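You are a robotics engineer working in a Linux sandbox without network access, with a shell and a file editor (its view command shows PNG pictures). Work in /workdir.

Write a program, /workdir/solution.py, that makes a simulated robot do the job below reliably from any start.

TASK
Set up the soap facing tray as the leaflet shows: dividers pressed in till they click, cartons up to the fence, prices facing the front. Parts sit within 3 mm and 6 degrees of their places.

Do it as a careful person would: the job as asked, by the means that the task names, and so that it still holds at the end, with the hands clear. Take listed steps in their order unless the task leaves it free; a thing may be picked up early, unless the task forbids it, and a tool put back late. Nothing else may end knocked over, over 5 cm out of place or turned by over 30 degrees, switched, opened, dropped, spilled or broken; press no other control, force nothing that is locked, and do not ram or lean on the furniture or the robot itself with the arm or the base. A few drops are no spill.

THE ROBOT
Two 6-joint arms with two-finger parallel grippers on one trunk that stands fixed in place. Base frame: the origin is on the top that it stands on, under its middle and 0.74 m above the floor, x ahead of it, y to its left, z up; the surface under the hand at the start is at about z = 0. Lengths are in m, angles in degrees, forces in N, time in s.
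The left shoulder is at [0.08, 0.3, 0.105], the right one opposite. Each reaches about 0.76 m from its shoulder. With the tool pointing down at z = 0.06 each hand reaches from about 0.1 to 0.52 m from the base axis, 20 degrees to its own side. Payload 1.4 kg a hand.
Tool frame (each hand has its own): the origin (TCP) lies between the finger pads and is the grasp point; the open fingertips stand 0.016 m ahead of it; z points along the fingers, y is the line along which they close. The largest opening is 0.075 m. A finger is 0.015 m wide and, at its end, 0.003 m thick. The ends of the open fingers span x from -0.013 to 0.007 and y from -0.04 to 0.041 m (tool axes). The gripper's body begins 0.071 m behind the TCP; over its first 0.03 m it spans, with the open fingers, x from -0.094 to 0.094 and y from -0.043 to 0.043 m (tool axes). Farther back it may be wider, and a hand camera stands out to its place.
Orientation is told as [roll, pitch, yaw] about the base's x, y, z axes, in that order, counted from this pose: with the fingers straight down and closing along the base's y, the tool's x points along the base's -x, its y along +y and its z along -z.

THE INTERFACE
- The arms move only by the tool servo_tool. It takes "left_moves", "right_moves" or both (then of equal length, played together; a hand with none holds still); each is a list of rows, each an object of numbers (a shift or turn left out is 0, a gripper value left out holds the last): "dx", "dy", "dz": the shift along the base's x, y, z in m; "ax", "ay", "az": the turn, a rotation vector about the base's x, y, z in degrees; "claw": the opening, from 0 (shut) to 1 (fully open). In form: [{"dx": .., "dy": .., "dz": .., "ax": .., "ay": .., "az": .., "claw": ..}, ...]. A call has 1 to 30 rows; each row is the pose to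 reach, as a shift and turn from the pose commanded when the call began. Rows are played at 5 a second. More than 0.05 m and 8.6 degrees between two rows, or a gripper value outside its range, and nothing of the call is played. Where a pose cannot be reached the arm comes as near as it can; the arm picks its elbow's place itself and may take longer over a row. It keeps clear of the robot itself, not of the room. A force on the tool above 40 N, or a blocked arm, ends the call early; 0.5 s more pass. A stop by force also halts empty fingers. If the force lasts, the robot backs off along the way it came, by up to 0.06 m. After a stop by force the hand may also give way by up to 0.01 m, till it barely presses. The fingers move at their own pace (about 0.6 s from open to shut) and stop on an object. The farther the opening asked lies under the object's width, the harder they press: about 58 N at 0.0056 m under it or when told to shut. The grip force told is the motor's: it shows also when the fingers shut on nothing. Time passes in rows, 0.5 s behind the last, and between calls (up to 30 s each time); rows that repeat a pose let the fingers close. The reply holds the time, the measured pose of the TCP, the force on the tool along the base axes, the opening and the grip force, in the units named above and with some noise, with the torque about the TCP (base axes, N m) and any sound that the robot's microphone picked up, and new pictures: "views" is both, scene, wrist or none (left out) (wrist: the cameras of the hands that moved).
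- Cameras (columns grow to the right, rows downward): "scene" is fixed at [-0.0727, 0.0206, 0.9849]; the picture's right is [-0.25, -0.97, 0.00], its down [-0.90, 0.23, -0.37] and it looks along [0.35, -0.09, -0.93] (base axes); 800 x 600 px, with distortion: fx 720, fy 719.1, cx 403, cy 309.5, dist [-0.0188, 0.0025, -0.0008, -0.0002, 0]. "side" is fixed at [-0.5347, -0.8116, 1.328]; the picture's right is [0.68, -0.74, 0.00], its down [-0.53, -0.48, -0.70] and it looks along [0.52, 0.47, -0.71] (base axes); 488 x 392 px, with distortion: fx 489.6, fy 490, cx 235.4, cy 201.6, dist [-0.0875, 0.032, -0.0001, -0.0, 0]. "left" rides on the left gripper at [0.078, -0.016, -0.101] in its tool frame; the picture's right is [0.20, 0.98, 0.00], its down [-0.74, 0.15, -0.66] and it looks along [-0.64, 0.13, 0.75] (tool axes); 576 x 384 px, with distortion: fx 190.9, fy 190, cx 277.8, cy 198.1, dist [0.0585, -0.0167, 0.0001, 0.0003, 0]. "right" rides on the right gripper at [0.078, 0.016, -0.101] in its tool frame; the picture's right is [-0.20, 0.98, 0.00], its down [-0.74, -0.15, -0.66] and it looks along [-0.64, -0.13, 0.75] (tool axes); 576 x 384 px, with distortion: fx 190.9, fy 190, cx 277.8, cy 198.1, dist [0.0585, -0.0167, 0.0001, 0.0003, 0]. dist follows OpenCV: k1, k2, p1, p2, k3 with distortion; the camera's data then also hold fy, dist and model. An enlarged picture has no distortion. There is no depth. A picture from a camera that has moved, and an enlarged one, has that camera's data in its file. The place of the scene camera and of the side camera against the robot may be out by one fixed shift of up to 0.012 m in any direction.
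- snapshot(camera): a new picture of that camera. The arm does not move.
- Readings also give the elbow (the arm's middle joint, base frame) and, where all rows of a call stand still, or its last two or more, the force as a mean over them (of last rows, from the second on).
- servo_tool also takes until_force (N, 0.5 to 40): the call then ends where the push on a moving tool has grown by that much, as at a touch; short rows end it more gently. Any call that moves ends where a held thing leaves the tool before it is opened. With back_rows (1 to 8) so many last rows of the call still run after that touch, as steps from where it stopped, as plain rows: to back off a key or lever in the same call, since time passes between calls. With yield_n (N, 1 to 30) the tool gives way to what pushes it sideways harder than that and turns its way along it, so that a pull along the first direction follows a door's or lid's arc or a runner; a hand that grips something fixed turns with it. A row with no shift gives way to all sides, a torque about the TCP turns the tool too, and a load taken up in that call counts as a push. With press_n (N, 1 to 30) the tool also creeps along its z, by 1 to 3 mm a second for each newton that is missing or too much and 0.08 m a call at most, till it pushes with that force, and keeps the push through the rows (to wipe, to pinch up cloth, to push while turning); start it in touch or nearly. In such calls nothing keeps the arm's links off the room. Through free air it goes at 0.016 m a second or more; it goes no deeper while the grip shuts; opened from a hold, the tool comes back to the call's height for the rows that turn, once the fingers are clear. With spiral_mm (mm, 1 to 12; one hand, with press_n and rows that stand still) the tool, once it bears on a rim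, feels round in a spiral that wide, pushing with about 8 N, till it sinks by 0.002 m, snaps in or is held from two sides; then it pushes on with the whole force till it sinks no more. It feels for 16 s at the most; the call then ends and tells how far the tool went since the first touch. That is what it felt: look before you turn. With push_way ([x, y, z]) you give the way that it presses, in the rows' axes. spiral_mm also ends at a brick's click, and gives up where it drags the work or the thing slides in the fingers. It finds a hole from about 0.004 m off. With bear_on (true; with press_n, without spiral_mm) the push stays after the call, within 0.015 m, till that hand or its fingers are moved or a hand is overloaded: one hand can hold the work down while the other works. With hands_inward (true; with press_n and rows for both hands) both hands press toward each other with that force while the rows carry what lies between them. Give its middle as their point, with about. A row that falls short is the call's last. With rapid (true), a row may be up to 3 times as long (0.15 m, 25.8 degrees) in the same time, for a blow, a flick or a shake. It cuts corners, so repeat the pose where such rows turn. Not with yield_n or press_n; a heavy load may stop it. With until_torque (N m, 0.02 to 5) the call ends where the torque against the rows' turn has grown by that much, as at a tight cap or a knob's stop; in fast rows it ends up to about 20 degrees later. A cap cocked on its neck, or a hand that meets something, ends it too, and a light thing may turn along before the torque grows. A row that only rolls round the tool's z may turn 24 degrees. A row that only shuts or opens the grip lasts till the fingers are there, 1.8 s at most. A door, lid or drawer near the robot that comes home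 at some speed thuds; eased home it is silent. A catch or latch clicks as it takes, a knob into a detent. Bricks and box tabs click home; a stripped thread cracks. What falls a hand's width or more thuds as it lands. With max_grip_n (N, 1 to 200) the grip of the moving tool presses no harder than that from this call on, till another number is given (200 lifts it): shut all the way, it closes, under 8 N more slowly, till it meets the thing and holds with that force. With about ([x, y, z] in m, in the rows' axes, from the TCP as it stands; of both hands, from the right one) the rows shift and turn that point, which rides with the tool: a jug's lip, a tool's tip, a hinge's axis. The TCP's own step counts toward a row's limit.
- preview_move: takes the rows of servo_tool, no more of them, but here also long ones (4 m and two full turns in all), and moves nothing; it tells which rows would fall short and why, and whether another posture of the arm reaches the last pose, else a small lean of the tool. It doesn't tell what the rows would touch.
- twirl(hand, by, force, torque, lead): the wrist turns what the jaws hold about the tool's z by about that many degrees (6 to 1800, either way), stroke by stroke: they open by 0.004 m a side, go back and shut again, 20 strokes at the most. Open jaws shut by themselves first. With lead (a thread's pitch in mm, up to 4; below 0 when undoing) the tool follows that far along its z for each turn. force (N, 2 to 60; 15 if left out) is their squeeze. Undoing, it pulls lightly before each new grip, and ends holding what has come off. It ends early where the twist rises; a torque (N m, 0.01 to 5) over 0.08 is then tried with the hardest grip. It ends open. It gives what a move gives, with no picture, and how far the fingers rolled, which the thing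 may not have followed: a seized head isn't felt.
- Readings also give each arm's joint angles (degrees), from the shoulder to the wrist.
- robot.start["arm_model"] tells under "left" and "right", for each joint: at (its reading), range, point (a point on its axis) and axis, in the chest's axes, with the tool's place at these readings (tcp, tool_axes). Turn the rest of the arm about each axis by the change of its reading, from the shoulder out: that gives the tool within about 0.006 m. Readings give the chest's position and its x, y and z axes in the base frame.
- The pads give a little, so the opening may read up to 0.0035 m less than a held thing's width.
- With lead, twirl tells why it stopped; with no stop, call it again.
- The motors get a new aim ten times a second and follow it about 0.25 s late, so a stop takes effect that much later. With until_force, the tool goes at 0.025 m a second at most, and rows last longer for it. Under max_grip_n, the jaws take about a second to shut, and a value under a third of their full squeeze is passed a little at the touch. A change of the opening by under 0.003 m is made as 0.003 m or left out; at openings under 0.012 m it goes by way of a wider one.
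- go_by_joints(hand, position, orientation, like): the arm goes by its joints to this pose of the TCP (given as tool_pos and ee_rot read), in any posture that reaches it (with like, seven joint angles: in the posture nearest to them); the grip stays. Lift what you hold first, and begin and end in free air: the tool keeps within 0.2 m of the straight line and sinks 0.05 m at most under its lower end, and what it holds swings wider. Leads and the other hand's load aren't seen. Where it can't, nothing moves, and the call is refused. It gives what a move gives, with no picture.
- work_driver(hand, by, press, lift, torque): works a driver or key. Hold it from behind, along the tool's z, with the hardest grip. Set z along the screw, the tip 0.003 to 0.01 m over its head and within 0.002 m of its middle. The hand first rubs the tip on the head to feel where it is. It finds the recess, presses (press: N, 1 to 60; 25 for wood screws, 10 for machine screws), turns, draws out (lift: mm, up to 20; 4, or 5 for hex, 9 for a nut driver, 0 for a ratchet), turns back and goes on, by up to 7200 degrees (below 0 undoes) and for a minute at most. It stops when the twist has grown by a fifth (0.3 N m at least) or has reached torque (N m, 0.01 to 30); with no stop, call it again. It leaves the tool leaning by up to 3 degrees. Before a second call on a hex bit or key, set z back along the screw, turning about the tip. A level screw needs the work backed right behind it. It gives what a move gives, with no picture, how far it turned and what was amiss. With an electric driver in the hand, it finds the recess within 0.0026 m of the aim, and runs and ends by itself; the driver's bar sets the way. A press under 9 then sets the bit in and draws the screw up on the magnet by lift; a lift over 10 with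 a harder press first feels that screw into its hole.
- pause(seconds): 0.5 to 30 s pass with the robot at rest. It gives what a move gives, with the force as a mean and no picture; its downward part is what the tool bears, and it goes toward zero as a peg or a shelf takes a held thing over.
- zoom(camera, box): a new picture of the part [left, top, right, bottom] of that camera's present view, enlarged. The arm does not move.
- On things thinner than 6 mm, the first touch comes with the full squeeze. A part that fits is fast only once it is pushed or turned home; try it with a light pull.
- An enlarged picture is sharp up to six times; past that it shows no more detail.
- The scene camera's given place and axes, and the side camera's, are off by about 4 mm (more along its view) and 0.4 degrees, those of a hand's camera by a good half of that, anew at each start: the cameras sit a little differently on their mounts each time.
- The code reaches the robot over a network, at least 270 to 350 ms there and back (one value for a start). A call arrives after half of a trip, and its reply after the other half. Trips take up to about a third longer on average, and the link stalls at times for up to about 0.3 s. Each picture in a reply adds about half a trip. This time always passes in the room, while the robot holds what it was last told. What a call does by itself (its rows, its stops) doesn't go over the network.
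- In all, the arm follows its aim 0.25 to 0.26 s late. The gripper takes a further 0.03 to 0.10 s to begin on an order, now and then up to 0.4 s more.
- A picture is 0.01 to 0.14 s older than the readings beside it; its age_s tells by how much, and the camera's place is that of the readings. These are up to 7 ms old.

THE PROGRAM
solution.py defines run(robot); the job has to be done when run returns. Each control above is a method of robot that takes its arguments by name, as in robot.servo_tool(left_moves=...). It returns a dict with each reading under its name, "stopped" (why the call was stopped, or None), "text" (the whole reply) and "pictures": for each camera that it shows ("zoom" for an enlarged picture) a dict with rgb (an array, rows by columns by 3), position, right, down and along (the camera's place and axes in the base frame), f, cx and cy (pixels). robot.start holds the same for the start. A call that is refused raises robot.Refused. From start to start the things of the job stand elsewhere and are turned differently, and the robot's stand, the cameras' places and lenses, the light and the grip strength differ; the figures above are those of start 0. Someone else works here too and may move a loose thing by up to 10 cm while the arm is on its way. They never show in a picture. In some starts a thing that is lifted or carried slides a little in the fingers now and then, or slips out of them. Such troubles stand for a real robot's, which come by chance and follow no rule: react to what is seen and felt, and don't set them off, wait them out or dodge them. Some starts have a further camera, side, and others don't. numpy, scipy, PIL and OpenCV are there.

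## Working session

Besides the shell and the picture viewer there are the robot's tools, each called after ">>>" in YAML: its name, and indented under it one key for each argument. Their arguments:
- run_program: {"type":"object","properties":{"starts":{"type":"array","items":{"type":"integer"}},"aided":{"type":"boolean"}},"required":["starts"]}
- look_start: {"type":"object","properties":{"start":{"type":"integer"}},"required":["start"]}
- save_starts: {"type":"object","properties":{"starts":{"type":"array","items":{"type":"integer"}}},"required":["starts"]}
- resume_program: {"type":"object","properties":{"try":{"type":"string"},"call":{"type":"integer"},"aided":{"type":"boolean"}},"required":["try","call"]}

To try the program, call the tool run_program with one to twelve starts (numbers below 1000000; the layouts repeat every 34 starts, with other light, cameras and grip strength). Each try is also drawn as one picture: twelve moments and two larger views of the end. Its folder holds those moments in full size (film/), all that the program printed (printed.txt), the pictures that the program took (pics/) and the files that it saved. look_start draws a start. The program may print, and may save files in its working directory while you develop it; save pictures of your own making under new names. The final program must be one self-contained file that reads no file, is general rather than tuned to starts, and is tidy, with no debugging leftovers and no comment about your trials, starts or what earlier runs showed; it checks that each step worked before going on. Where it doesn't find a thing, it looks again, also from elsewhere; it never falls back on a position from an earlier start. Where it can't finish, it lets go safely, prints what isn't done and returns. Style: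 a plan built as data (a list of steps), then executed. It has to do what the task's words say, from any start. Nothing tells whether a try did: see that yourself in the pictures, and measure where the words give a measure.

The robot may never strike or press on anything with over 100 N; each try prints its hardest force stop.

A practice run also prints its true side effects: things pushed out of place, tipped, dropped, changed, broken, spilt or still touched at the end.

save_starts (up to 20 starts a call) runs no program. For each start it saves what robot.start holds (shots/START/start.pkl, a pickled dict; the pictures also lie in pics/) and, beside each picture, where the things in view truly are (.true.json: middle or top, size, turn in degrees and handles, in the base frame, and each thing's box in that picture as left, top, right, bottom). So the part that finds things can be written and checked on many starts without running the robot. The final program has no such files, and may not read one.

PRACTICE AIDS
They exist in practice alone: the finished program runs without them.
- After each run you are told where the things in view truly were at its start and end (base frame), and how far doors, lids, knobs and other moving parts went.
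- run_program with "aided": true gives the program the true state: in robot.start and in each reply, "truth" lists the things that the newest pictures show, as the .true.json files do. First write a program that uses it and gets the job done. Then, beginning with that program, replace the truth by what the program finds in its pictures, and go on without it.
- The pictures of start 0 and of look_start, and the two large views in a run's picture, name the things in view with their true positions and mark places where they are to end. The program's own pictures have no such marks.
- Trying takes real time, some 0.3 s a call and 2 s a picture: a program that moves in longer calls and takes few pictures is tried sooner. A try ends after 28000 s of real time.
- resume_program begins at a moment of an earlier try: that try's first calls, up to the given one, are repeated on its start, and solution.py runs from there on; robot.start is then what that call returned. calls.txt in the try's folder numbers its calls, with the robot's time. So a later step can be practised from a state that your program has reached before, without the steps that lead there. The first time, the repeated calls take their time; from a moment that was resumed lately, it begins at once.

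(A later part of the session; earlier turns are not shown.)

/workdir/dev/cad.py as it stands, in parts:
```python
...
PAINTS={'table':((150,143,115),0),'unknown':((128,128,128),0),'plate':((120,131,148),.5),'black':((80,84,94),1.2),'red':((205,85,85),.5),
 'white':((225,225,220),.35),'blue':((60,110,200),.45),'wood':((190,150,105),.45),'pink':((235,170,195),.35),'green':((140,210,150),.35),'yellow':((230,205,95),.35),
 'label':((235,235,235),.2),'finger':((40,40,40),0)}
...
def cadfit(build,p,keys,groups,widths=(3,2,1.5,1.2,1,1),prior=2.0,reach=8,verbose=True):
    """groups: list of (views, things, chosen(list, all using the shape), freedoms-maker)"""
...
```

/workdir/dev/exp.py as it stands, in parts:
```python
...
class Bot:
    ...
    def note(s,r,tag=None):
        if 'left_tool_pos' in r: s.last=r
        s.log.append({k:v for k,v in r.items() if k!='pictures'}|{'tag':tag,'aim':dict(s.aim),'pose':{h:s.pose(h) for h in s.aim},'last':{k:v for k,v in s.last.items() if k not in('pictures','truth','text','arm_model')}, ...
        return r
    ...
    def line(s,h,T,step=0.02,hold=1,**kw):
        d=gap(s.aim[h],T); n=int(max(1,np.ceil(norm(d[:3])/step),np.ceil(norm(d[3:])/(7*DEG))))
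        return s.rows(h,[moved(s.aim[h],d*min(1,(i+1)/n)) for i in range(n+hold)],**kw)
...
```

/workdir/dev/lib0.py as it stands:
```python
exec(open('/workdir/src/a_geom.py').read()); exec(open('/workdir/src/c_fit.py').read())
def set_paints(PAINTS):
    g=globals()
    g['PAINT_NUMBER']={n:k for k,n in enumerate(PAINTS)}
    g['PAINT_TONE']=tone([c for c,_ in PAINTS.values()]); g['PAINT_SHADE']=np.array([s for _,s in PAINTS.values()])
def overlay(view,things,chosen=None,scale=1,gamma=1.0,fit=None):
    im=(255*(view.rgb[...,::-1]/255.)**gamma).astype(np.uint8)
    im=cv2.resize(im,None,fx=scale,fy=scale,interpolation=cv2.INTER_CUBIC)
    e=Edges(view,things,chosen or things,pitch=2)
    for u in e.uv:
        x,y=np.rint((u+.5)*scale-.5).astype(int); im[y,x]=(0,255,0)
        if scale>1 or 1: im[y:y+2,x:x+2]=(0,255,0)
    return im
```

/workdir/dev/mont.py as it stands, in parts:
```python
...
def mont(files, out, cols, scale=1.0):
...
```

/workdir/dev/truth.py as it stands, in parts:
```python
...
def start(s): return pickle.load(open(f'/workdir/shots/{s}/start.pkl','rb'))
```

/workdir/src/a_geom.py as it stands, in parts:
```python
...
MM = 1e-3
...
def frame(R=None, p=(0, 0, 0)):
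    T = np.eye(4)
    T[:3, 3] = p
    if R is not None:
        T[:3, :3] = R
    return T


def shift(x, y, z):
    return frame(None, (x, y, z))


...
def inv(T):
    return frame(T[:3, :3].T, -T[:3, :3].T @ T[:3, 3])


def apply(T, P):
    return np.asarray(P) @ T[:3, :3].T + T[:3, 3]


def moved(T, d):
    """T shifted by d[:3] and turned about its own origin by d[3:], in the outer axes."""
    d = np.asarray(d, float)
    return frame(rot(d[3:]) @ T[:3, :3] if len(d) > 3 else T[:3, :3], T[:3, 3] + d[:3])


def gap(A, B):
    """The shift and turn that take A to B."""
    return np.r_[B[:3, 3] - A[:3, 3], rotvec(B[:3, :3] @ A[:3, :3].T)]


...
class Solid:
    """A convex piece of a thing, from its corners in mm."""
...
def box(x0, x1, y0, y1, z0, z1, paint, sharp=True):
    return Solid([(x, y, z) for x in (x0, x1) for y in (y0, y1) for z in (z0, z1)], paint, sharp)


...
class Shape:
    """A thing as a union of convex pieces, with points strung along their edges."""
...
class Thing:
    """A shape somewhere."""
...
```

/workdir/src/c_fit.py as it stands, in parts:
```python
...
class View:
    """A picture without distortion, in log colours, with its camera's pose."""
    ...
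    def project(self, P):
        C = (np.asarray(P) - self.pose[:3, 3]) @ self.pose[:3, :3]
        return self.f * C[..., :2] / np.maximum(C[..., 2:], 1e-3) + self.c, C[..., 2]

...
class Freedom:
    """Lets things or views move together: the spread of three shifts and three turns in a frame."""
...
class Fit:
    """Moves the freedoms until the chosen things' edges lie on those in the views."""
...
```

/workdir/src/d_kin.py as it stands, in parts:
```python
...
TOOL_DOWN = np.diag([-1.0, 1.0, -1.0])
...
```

View /workdir/v/a.png

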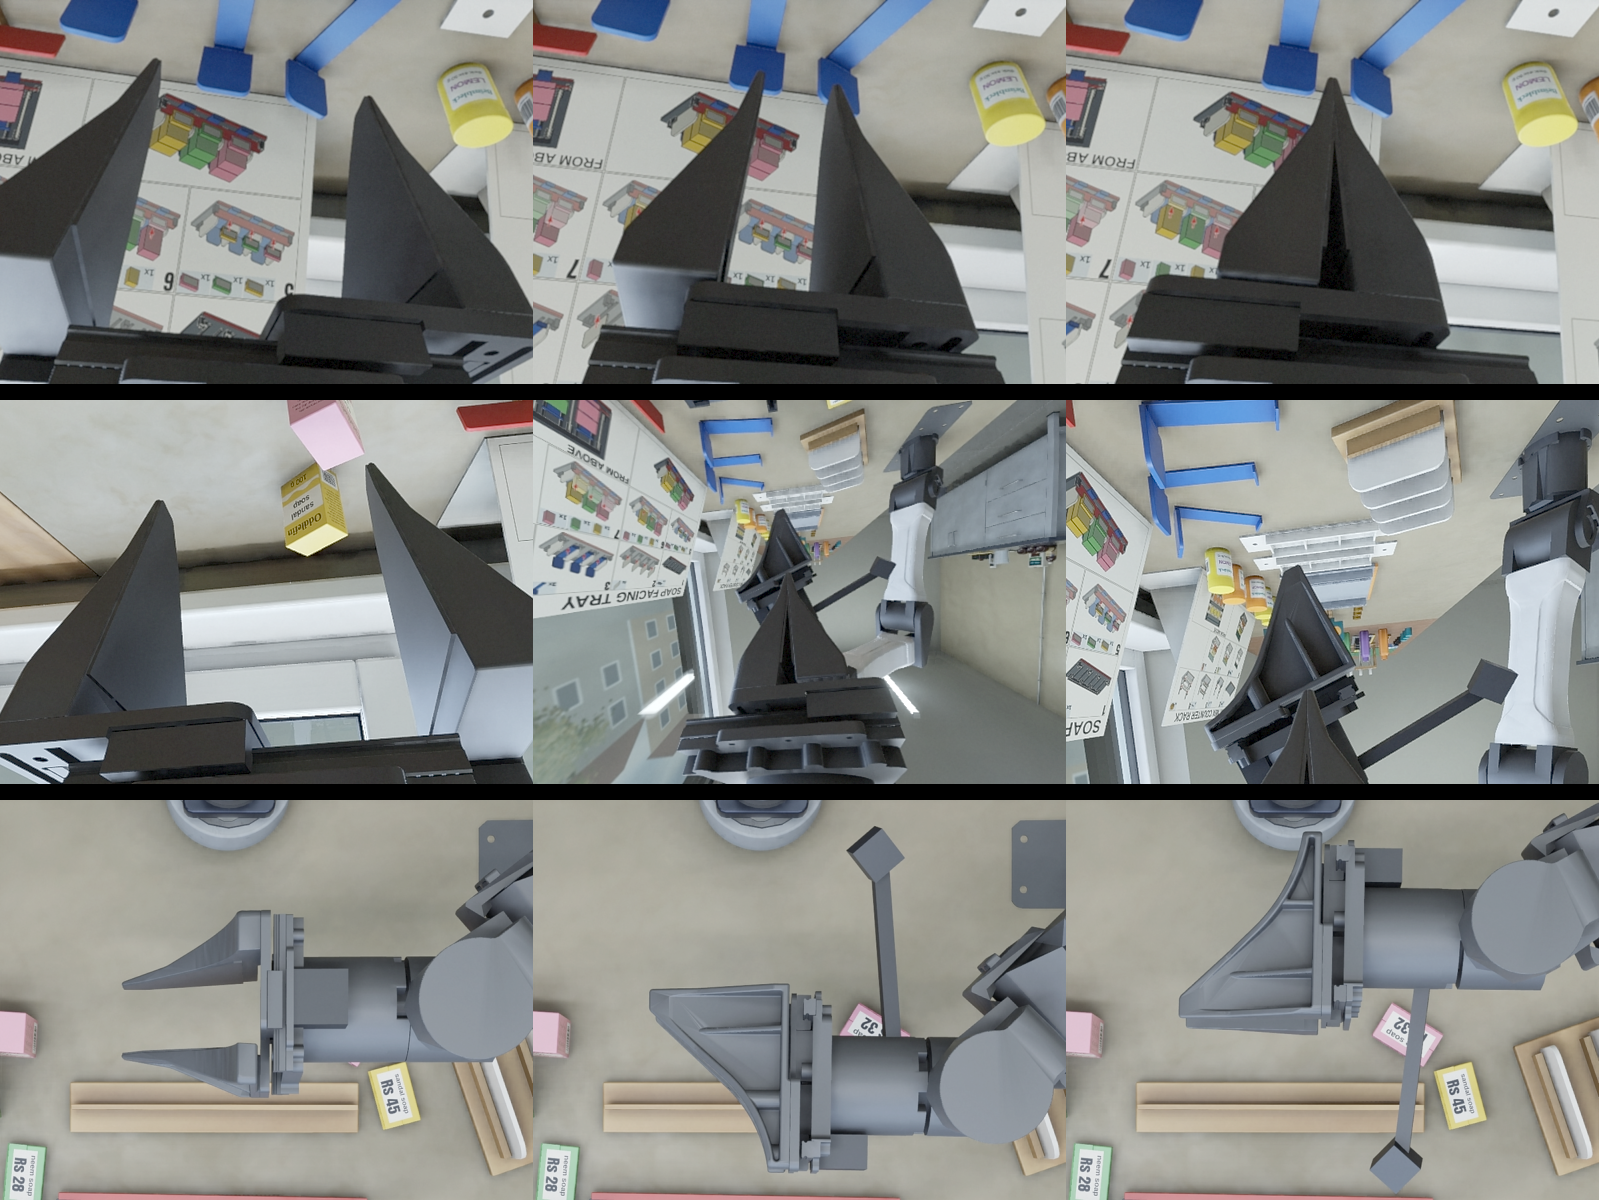

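```bash
cd /workdir; python3 - <<'E'
import sys; sys.path.insert(0,'dev')
from cad import *; from lg import *; from mont import mont
L=[r for r in pickle.load(open('runs/007_start4/log.pkl','rb')) if r['tag']=='zoom scene']
out=[]; s=3.4
for r,ax,off in ((L[0],1,0.0),(L[1],0,0.025),(L[2],0,-0.025)):
    v=View(r['pictures']['zoom']); v.pose=moved(v.pose,[-.003,-.002,-.008]); T=r['pose']['left']
    off=abs(off)*np.sign(T[2,1-ax]) if ax==0 else 0
    A,B=np.meshgrid(np.arange(-115,115,1/s),np.arange(-170,30,1/s)); P=np.zeros(A.shape+(3,)); P[...,ax]=A*MM; P[...,2]=B*MM; P[...,1-ax]=off
    uv=v.project(apply(T,P))[0].astype(np.float32); im=cv2.remap(v.rgb[...,::-1].copy(),uv[...,0],uv[...,1],cv2.INTER_LINEAR); im=(255*(im/255.)**.7).astype(np.uint8)
    o=im.copy()
    for a in range(-100,101,20): x=int((a+115)*s); cv2.line(o,(x,0),(x,999),(0,0,255)); cv2.putText(im,str(a),(x+2,12),0,.45,(0,0,255))
    for b in range(-160,21,20): y=int((b+170)*s); cv2.line(o,(0,y),(999,y),(0,0,255)); cv2.putText(im,str(b),(2,y-2),0,.45,(0,0,255))
    out.append(cv2.addWeighted(im,.75,o,.25,0))
mont(out[:2],'v/a.png',2)
E
```

```text
(no output)
```

View /workdir/v/a.png

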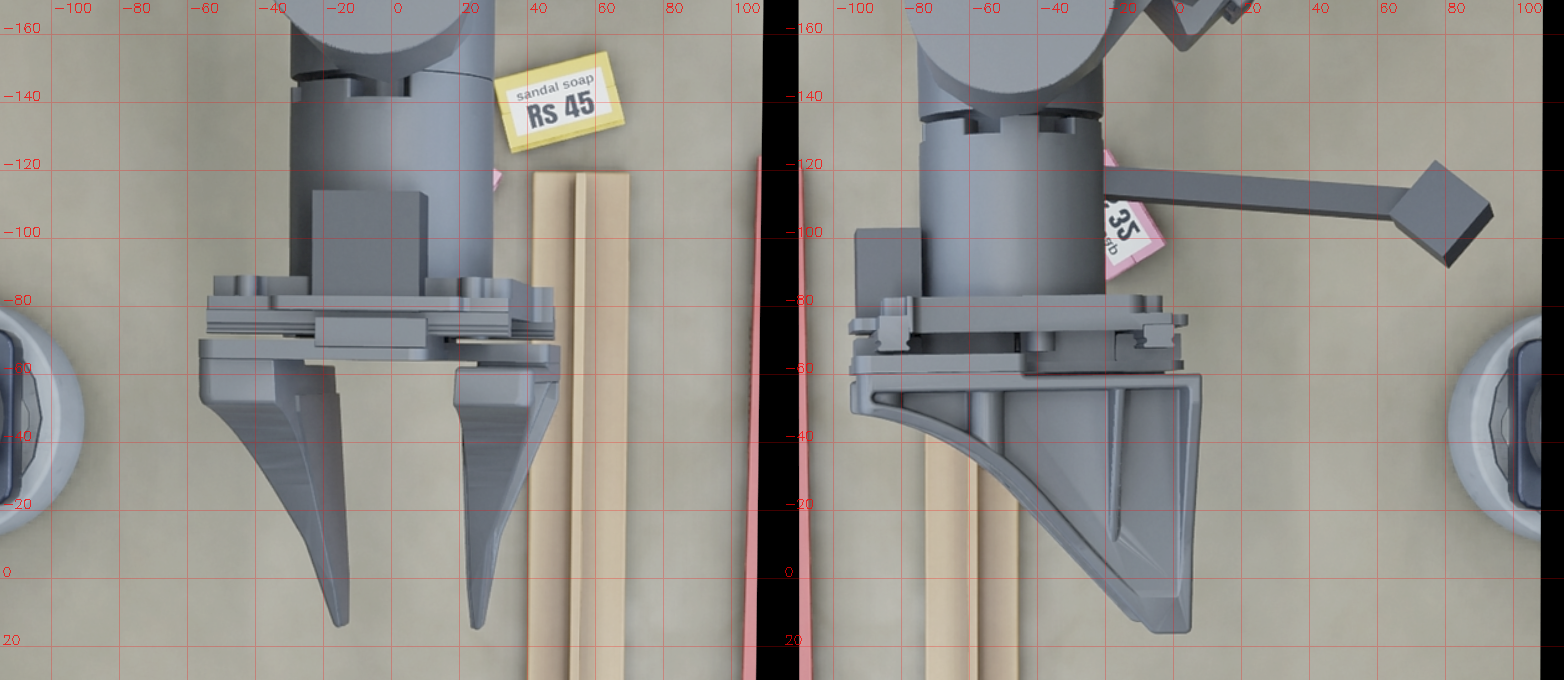

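```bash
cd /workdir; cat >> dev/cad.py <<'E'
FINGER=dict(z0=16,z1=-8,z2=-32,z3=-52,a0=5.5,a1=6.5,a2=7.2,a3=8,b0=-6,b1=-29,b2=-52,b3=-75,i0=0.01,i1=0.1,i2=1.5,i3=3,j0=0.02,j1=0.2,j2=1.6,j3=3.1,o0=3,o1=9.5,o2=21,o3=31)
def finger(p):
    L=[[(p[f'a{k}'],p[f'i{k}'],p[f'z{k}']),(p[f'a{k}'],p[f'o{k}'],p[f'z{k}']),(p[f'b{k}'],p[f'j{k}'],p[f'z{k}']),(p[f'b{k}'],p[f'o{k}']*.8+.2*p[f'j{k}'],p[f'z{k}'])] for k in range(4)]
    return [Solid(L[k]+L[k+1],'finger') for k in range(3)]
E
cat > dev/cad_finger.py <<'E'
import sys,time; sys.path.insert(0,'/workdir/dev')
from cad import *; from lg import *; from mont import mont; from truth import *
exec(open('src/d_kin.py').read())
set_paints(PAINTS)
def tp(r,h): return frame(Rotation.from_euler('xyz',r[h+'_ee_rot'],degrees=True).as_matrix()@TOOL_DOWN,r[h+'_tool_pos'])
C={}
for h in('left','right'):
    Ts=[inv(tp(start(s),h))@View(start(s)['pictures'][h]).pose for s in range(34)]
    d=np.array([gap(Ts[0],T) for T in Ts]); C[h]=moved(Ts[0],d.mean(0)); print(h,np.round(C[h],4),d.std(0))
UP=shift(0,0,1); MIR=np.diag([1,-1,1,1.])
body=Shape([box(-95,6,-75,75,-90,-50,'unknown',False)])
def group(pic,h,w):
    v=View(pic); v.pose=UP@C[h]; sh=Shape(finger(FINGER))
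    fs=[Thing('f',sh,UP@shift(0,w/2,0)),Thing('f',sh,UP@MIR@shift(0,w/2,0))]
    return v,fs
groups=[]
L=pickle.load(open('runs/007_start4/log.pkl','rb'))
sp=[.002,.002,.002,.004,.004,.004]
for h in C:
    items=[group(r['pictures']['zoom'],h,r['last'][h+'_gripper_width']) for r in L if r['tag']=='zoom '+h][:4]
    print([r['last'][h+'_gripper_width'] for r in L if r['tag']=='zoom '+h])
    for v,fs in items:
        groups.append(([v],fs+[Thing('b',body,UP)],fs,lambda v=v:[Freedom([v],v.pose,np.array(sp)*.5)]))
for s in range(34):
  for h in C:
    v,fs=group(start(s)['pictures'][h],h,start(s)[h+'_gripper_width'])
    groups.append(([v],fs+[Thing('b',body,UP)],fs,lambda v=v:[Freedom([v],v.pose,sp)]))
p=dict(FINGER); keys=[k for k in p if k not in('z0','z1','z2','z3','a0','a3','b0','i0','j0')]
for it in range(4):
    for g in groups:
        v=g[0][0]; h='left' if v.given[1,3]>0 else 'right'; v.pose=UP@C[h]
        Fit(g[0],g[1],g[2],[Freedom([v],v.pose,sp)],reach=int(v.f/20),tries=10)
    for h in C:
        d=np.array([gap(UP@C[h],g[0][0].pose) for g in groups[8:] if (g[0][0].given[1,3]>0)==(h=='left')])*[1e3,1e3,1e3,57.3,57.3,57.3]; print(h,d.mean(0).round(2),d.std(0).round(2))
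    p=cadfit(finger,p,keys,groups,widths=(3,2,1.5,1),verbose=False,prior=3)
mont([overlay(groups[g][0][0],groups[g][1],gamma=.6,scale=1.39) for g in (0,2,3,5)],'v/a.png',2)
E
python3 dev/cad_finger.py
```

```text
left [[ 2.031e-01 -7.384e-01 -6.430e-01  7.810e-02]
 [ 9.792e-01  1.534e-01  1.332e-01 -1.620e-02]
 [ 3.000e-04 -6.567e-01  7.542e-01 -1.007e-01]
 [ 0.000e+00  0.000e+00  0.000e+00  1.000e+00]] [0.00039711 0.00031358 0.0001751  0.00098532 0.00126599 0.00078005]
right [[-2.027e-01 -7.385e-01 -6.431e-01  7.820e-02]
 [ 9.792e-01 -1.527e-01 -1.333e-01  1.630e-02]
 [ 2.000e-04 -6.568e-01  7.541e-01 -1.007e-01]
 [ 0.000e+00  0.000e+00  0.000e+00  1.000e+00]] [0.00068394 0.00068223 0.00016466 0.00090381 0.00103886 0.00077817]
[0.0749, 0.0499, 0.025, 0.0]
[0.0749, 0.0499, 0.025, 0.0, 0.0]
left [ 1.41  0.59  5.66  0.08  0.06 -0.09] [1.39 1.07 2.78 0.22 0.11 0.14]
right [ 1.19 -0.27  7.18  0.02 -0.02  0.03] [1.84 1.34 2.47 0.12 0.08 0.07]
a1=6.21, a2=6.96, b1=-26.68?, b2=-44.61?, b3=-75.00?, i1=0.20, i2=1.38?, i3=3.00?, j1=0.56, j2=1.47?, j3=3.10?, o0=3.04, o1=6.61, o2=15.98?, o3=23.49
left [ 0.95  0.6   2.02  0.04 -0.29 -0.04] [2.15 1.11 1.89 0.08 0.07 0.06]
right [ 0.27 -0.46  2.33 -0.12 -0.32  0.07] [1.98 1.4  1.97 0.09 0.07 0.06]
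a1=6.28, a2=7.98, b1=-25.24?, b2=-45.23?, b3=-75.00?, i1=0.08, i2=2.34?, i3=3.00?, j1=0.23, j2=1.76?, j3=3.10?, o0=2.90, o1=6.34, o2=14.33, o3=22.80
left [ 0.48  0.78  1.57  0.09 -0.17 -0.05] [2.12 1.11 1.88 0.08 0.07 0.06]
right [-0.17 -0.64  1.89 -0.2  -0.19  0.1 ] [1.98 1.4  1.98 0.1  0.07 0.07]
a1=6.23, a2=7.97, b1=-24.78?, b2=-45.64?, b3=-75.00?, i1=-0.02, i2=2.68?, i3=3.00?, j1=0.08, j2=1.81?, j3=3.10?, o0=2.85, o1=6.26, o2=14.05, o3=22.50
left [ 0.39  0.75  1.31  0.14 -0.15 -0.08] [2.02 1.02 1.82 0.08 0.06 0.06]
right [-0.38 -0.71  1.65 -0.21 -0.14  0.08] [1.95 1.39 1.97 0.12 0.08 0.07]
a1=6.29, a2=7.97, b1=-24.68?, b2=-45.72?, b3=-75.00?, i1=0.06, i2=2.84?, i3=3.00?, j1=0.04, j2=1.79?, j3=3.10?, o0=2.84, o1=6.19, o2=13.96, o3=22.40
```

View /workdir/v/a.png

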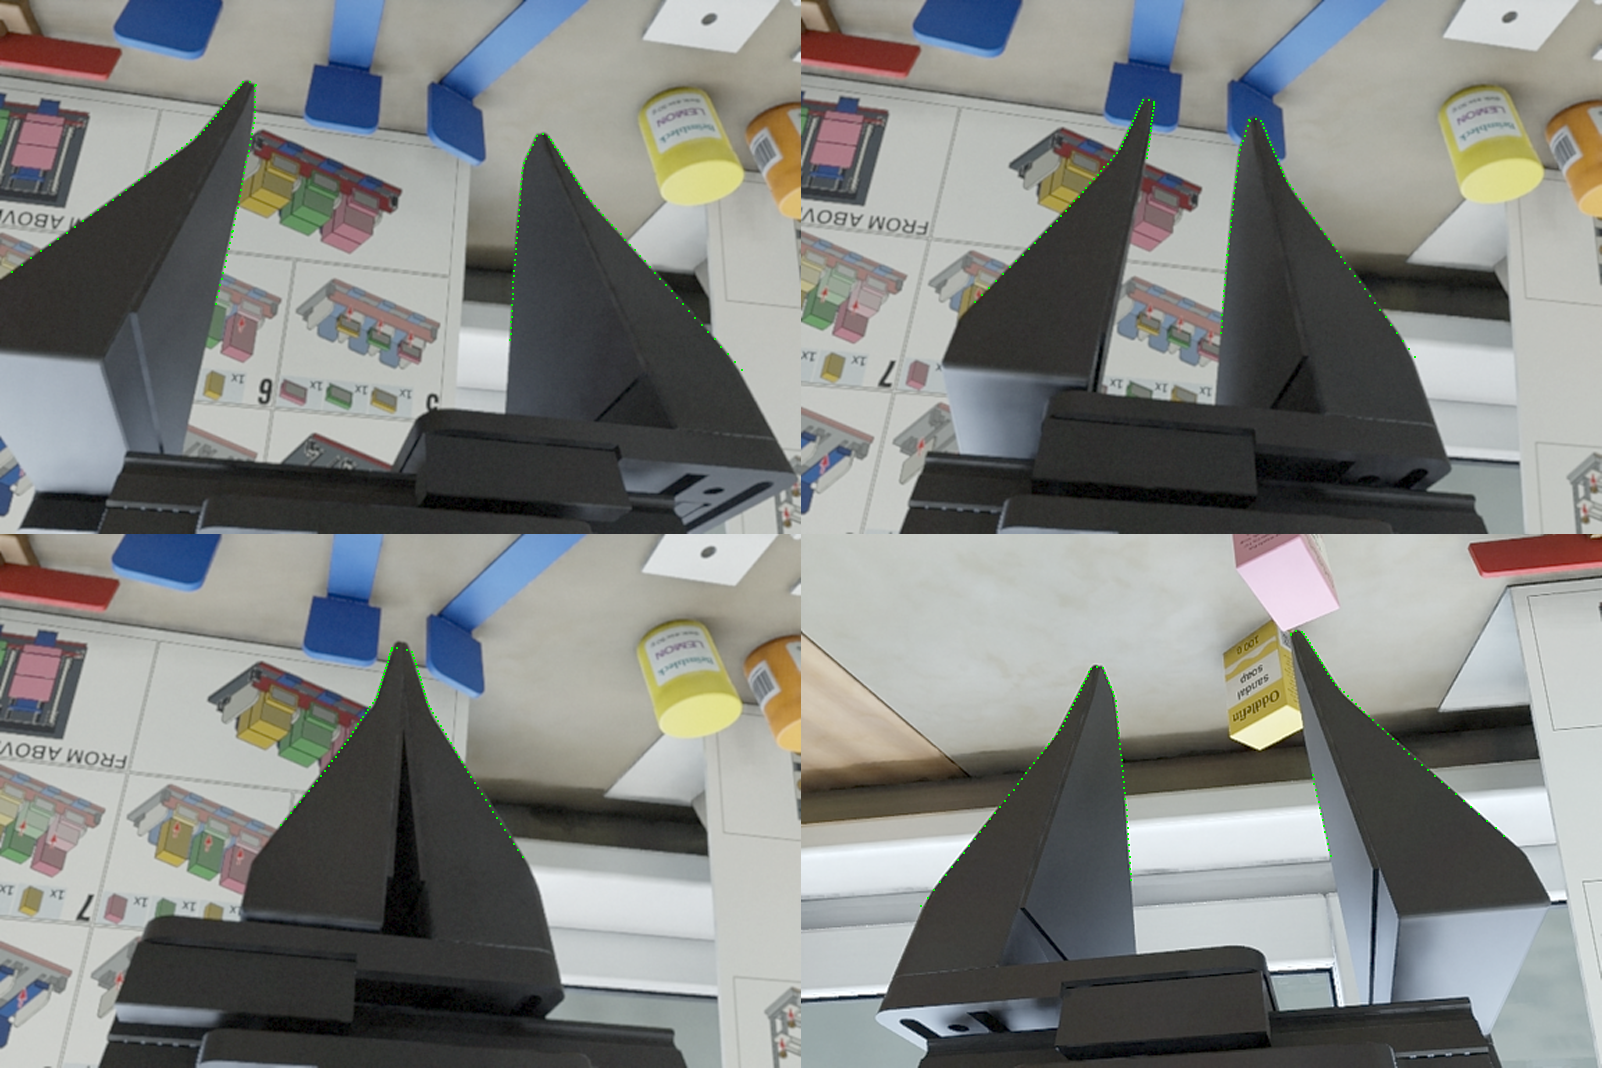

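```bash
cd /workdir; ls; ls src dev runs; cat src/a_geom.py
```

```text
dev
pics
runs
shots
solution.py
src
start0
v
dev:
base0.py
cad.py
cad_all.py
cad_finger.py
cad_tray.py
exp.py
lg.py
lib0.py
mont.py
ortho.py
truth.py

runs:
003_start0
004_start0
005_start10
005_start11
005_start4
005_start7
006_start0
007_start4

src:
a_geom.py
c_fit.py
d_kin.py
import cv2
import numpy as np
from scipy.spatial import ConvexHull
from scipy.spatial.transform import Rotation

MM = 1e-3
DEG = np.pi / 180
X, Y, Z = np.eye(3)


# ---------------------------------------------------------------- frames

def unit(v):
    return v / np.maximum(np.linalg.norm(v, axis=-1, keepdims=True), 1e-12)


def cross(a, b):
    return a[..., [1, 2, 0]] * b[..., [2, 0, 1]] - a[..., [2, 0, 1]] * b[..., [1, 2, 0]]


def rot(v):
    return cv2.Rodrigues(np.asarray(v, float))[0]


def rotvec(R):
    return Rotation.from_matrix(R).as_rotvec()


def frame(R=None, p=(0, 0, 0)):
    T = np.eye(4)
    T[:3, 3] = p
    if R is not None:
        T[:3, :3] = R
    return T


def shift(x, y, z):
    return frame(None, (x, y, z))


def turn(axis, angle):
    return frame(rot(axis * angle))


def inv(T):
    return frame(T[:3, :3].T, -T[:3, :3].T @ T[:3, 3])


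def apply(T, P):
    return np.asarray(P) @ T[:3, :3].T + T[:3, 3]


def moved(T, d):
    """T shifted by d[:3] and turned about its own origin by d[3:], in the outer axes."""
    d = np.asarray(d, float)
    return frame(rot(d[3:]) @ T[:3, :3] if len(d) > 3 else T[:3, :3], T[:3, 3] + d[:3])


def gap(A, B):
    """The shift and turn that take A to B."""
    return np.r_[B[:3, 3] - A[:3, 3], rotvec(B[:3, :3] @ A[:3, :3].T)]


def heading(v):
    return np.arctan2(v[1], v[0])


def wrap(a):
    return (a + np.pi) % (2 * np.pi) - np.pi


def norm(v):
    return float(np.linalg.norm(v))


# ---------------------------------------------------------------- shapes

class Solid:
    """A convex piece of a thing, from its corners in mm."""

    def __init__(self, corners, paint, sharp=True):
        corners = np.asarray(corners, float) * MM
        hull = ConvexHull(corners)
        planes = []
        for e in hull.equations:
            if not any(np.abs(e - p).max() < 1e-6 for p in planes):
                planes.append(e)
        self.planes = np.array(planes)
        self.corners = corners[hull.vertices]
        self.paint = paint
        self.sharp = sharp
        on = np.abs(self.corners @ self.planes[:, :3].T + self.planes[:, 3]) < 1e-7
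        self.edges = [(i, j) for i in range(len(on)) for j in range(i) if (on[i] & on[j]).sum() >= 2]


def box(x0, x1, y0, y1, z0, z1, paint, sharp=True):
    return Solid([(x, y, z) for x in (x0, x1) for y in (y0, y1) for z in (z0, z1)], paint, sharp)


def prism(profile, axis, lo, hi, paint):
    return Solid([np.insert(np.array(p, float), axis, t) for p in profile for t in (lo, hi)], paint)


class Shape:
    """A thing as a union of convex pieces, with points strung along their edges."""

    def __init__(self, solids, spacing=1.5 * MM):
        self.solids = solids
        self.corners = np.vstack([s.corners for s in solids])
        self.lo, self.hi = self.corners.min(0), self.corners.max(0)
        points, ways = [], []
        for s in solids:
            for i, j in s.edges:
                a, b = s.corners[i], s.corners[j]
                n = int(norm(b - a) / spacing)
                if s.sharp and n:
                    points.append(a + (np.arange(n)[:, None] + 0.5) / n * (b - a))
                    ways.append(np.tile(unit(b - a), (n, 1)))
        self.points = np.vstack(points) if points else np.zeros((0, 3))
        self.ways = np.vstack(ways) if points else np.zeros((0, 3))


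class Thing:
    """A shape somewhere."""

    def __init__(self, name, shape, pose):
        self.name, self.shape, self.pose = name, shape, pose

    @property
    def place(self):
        return self.pose[:3, 3]
```

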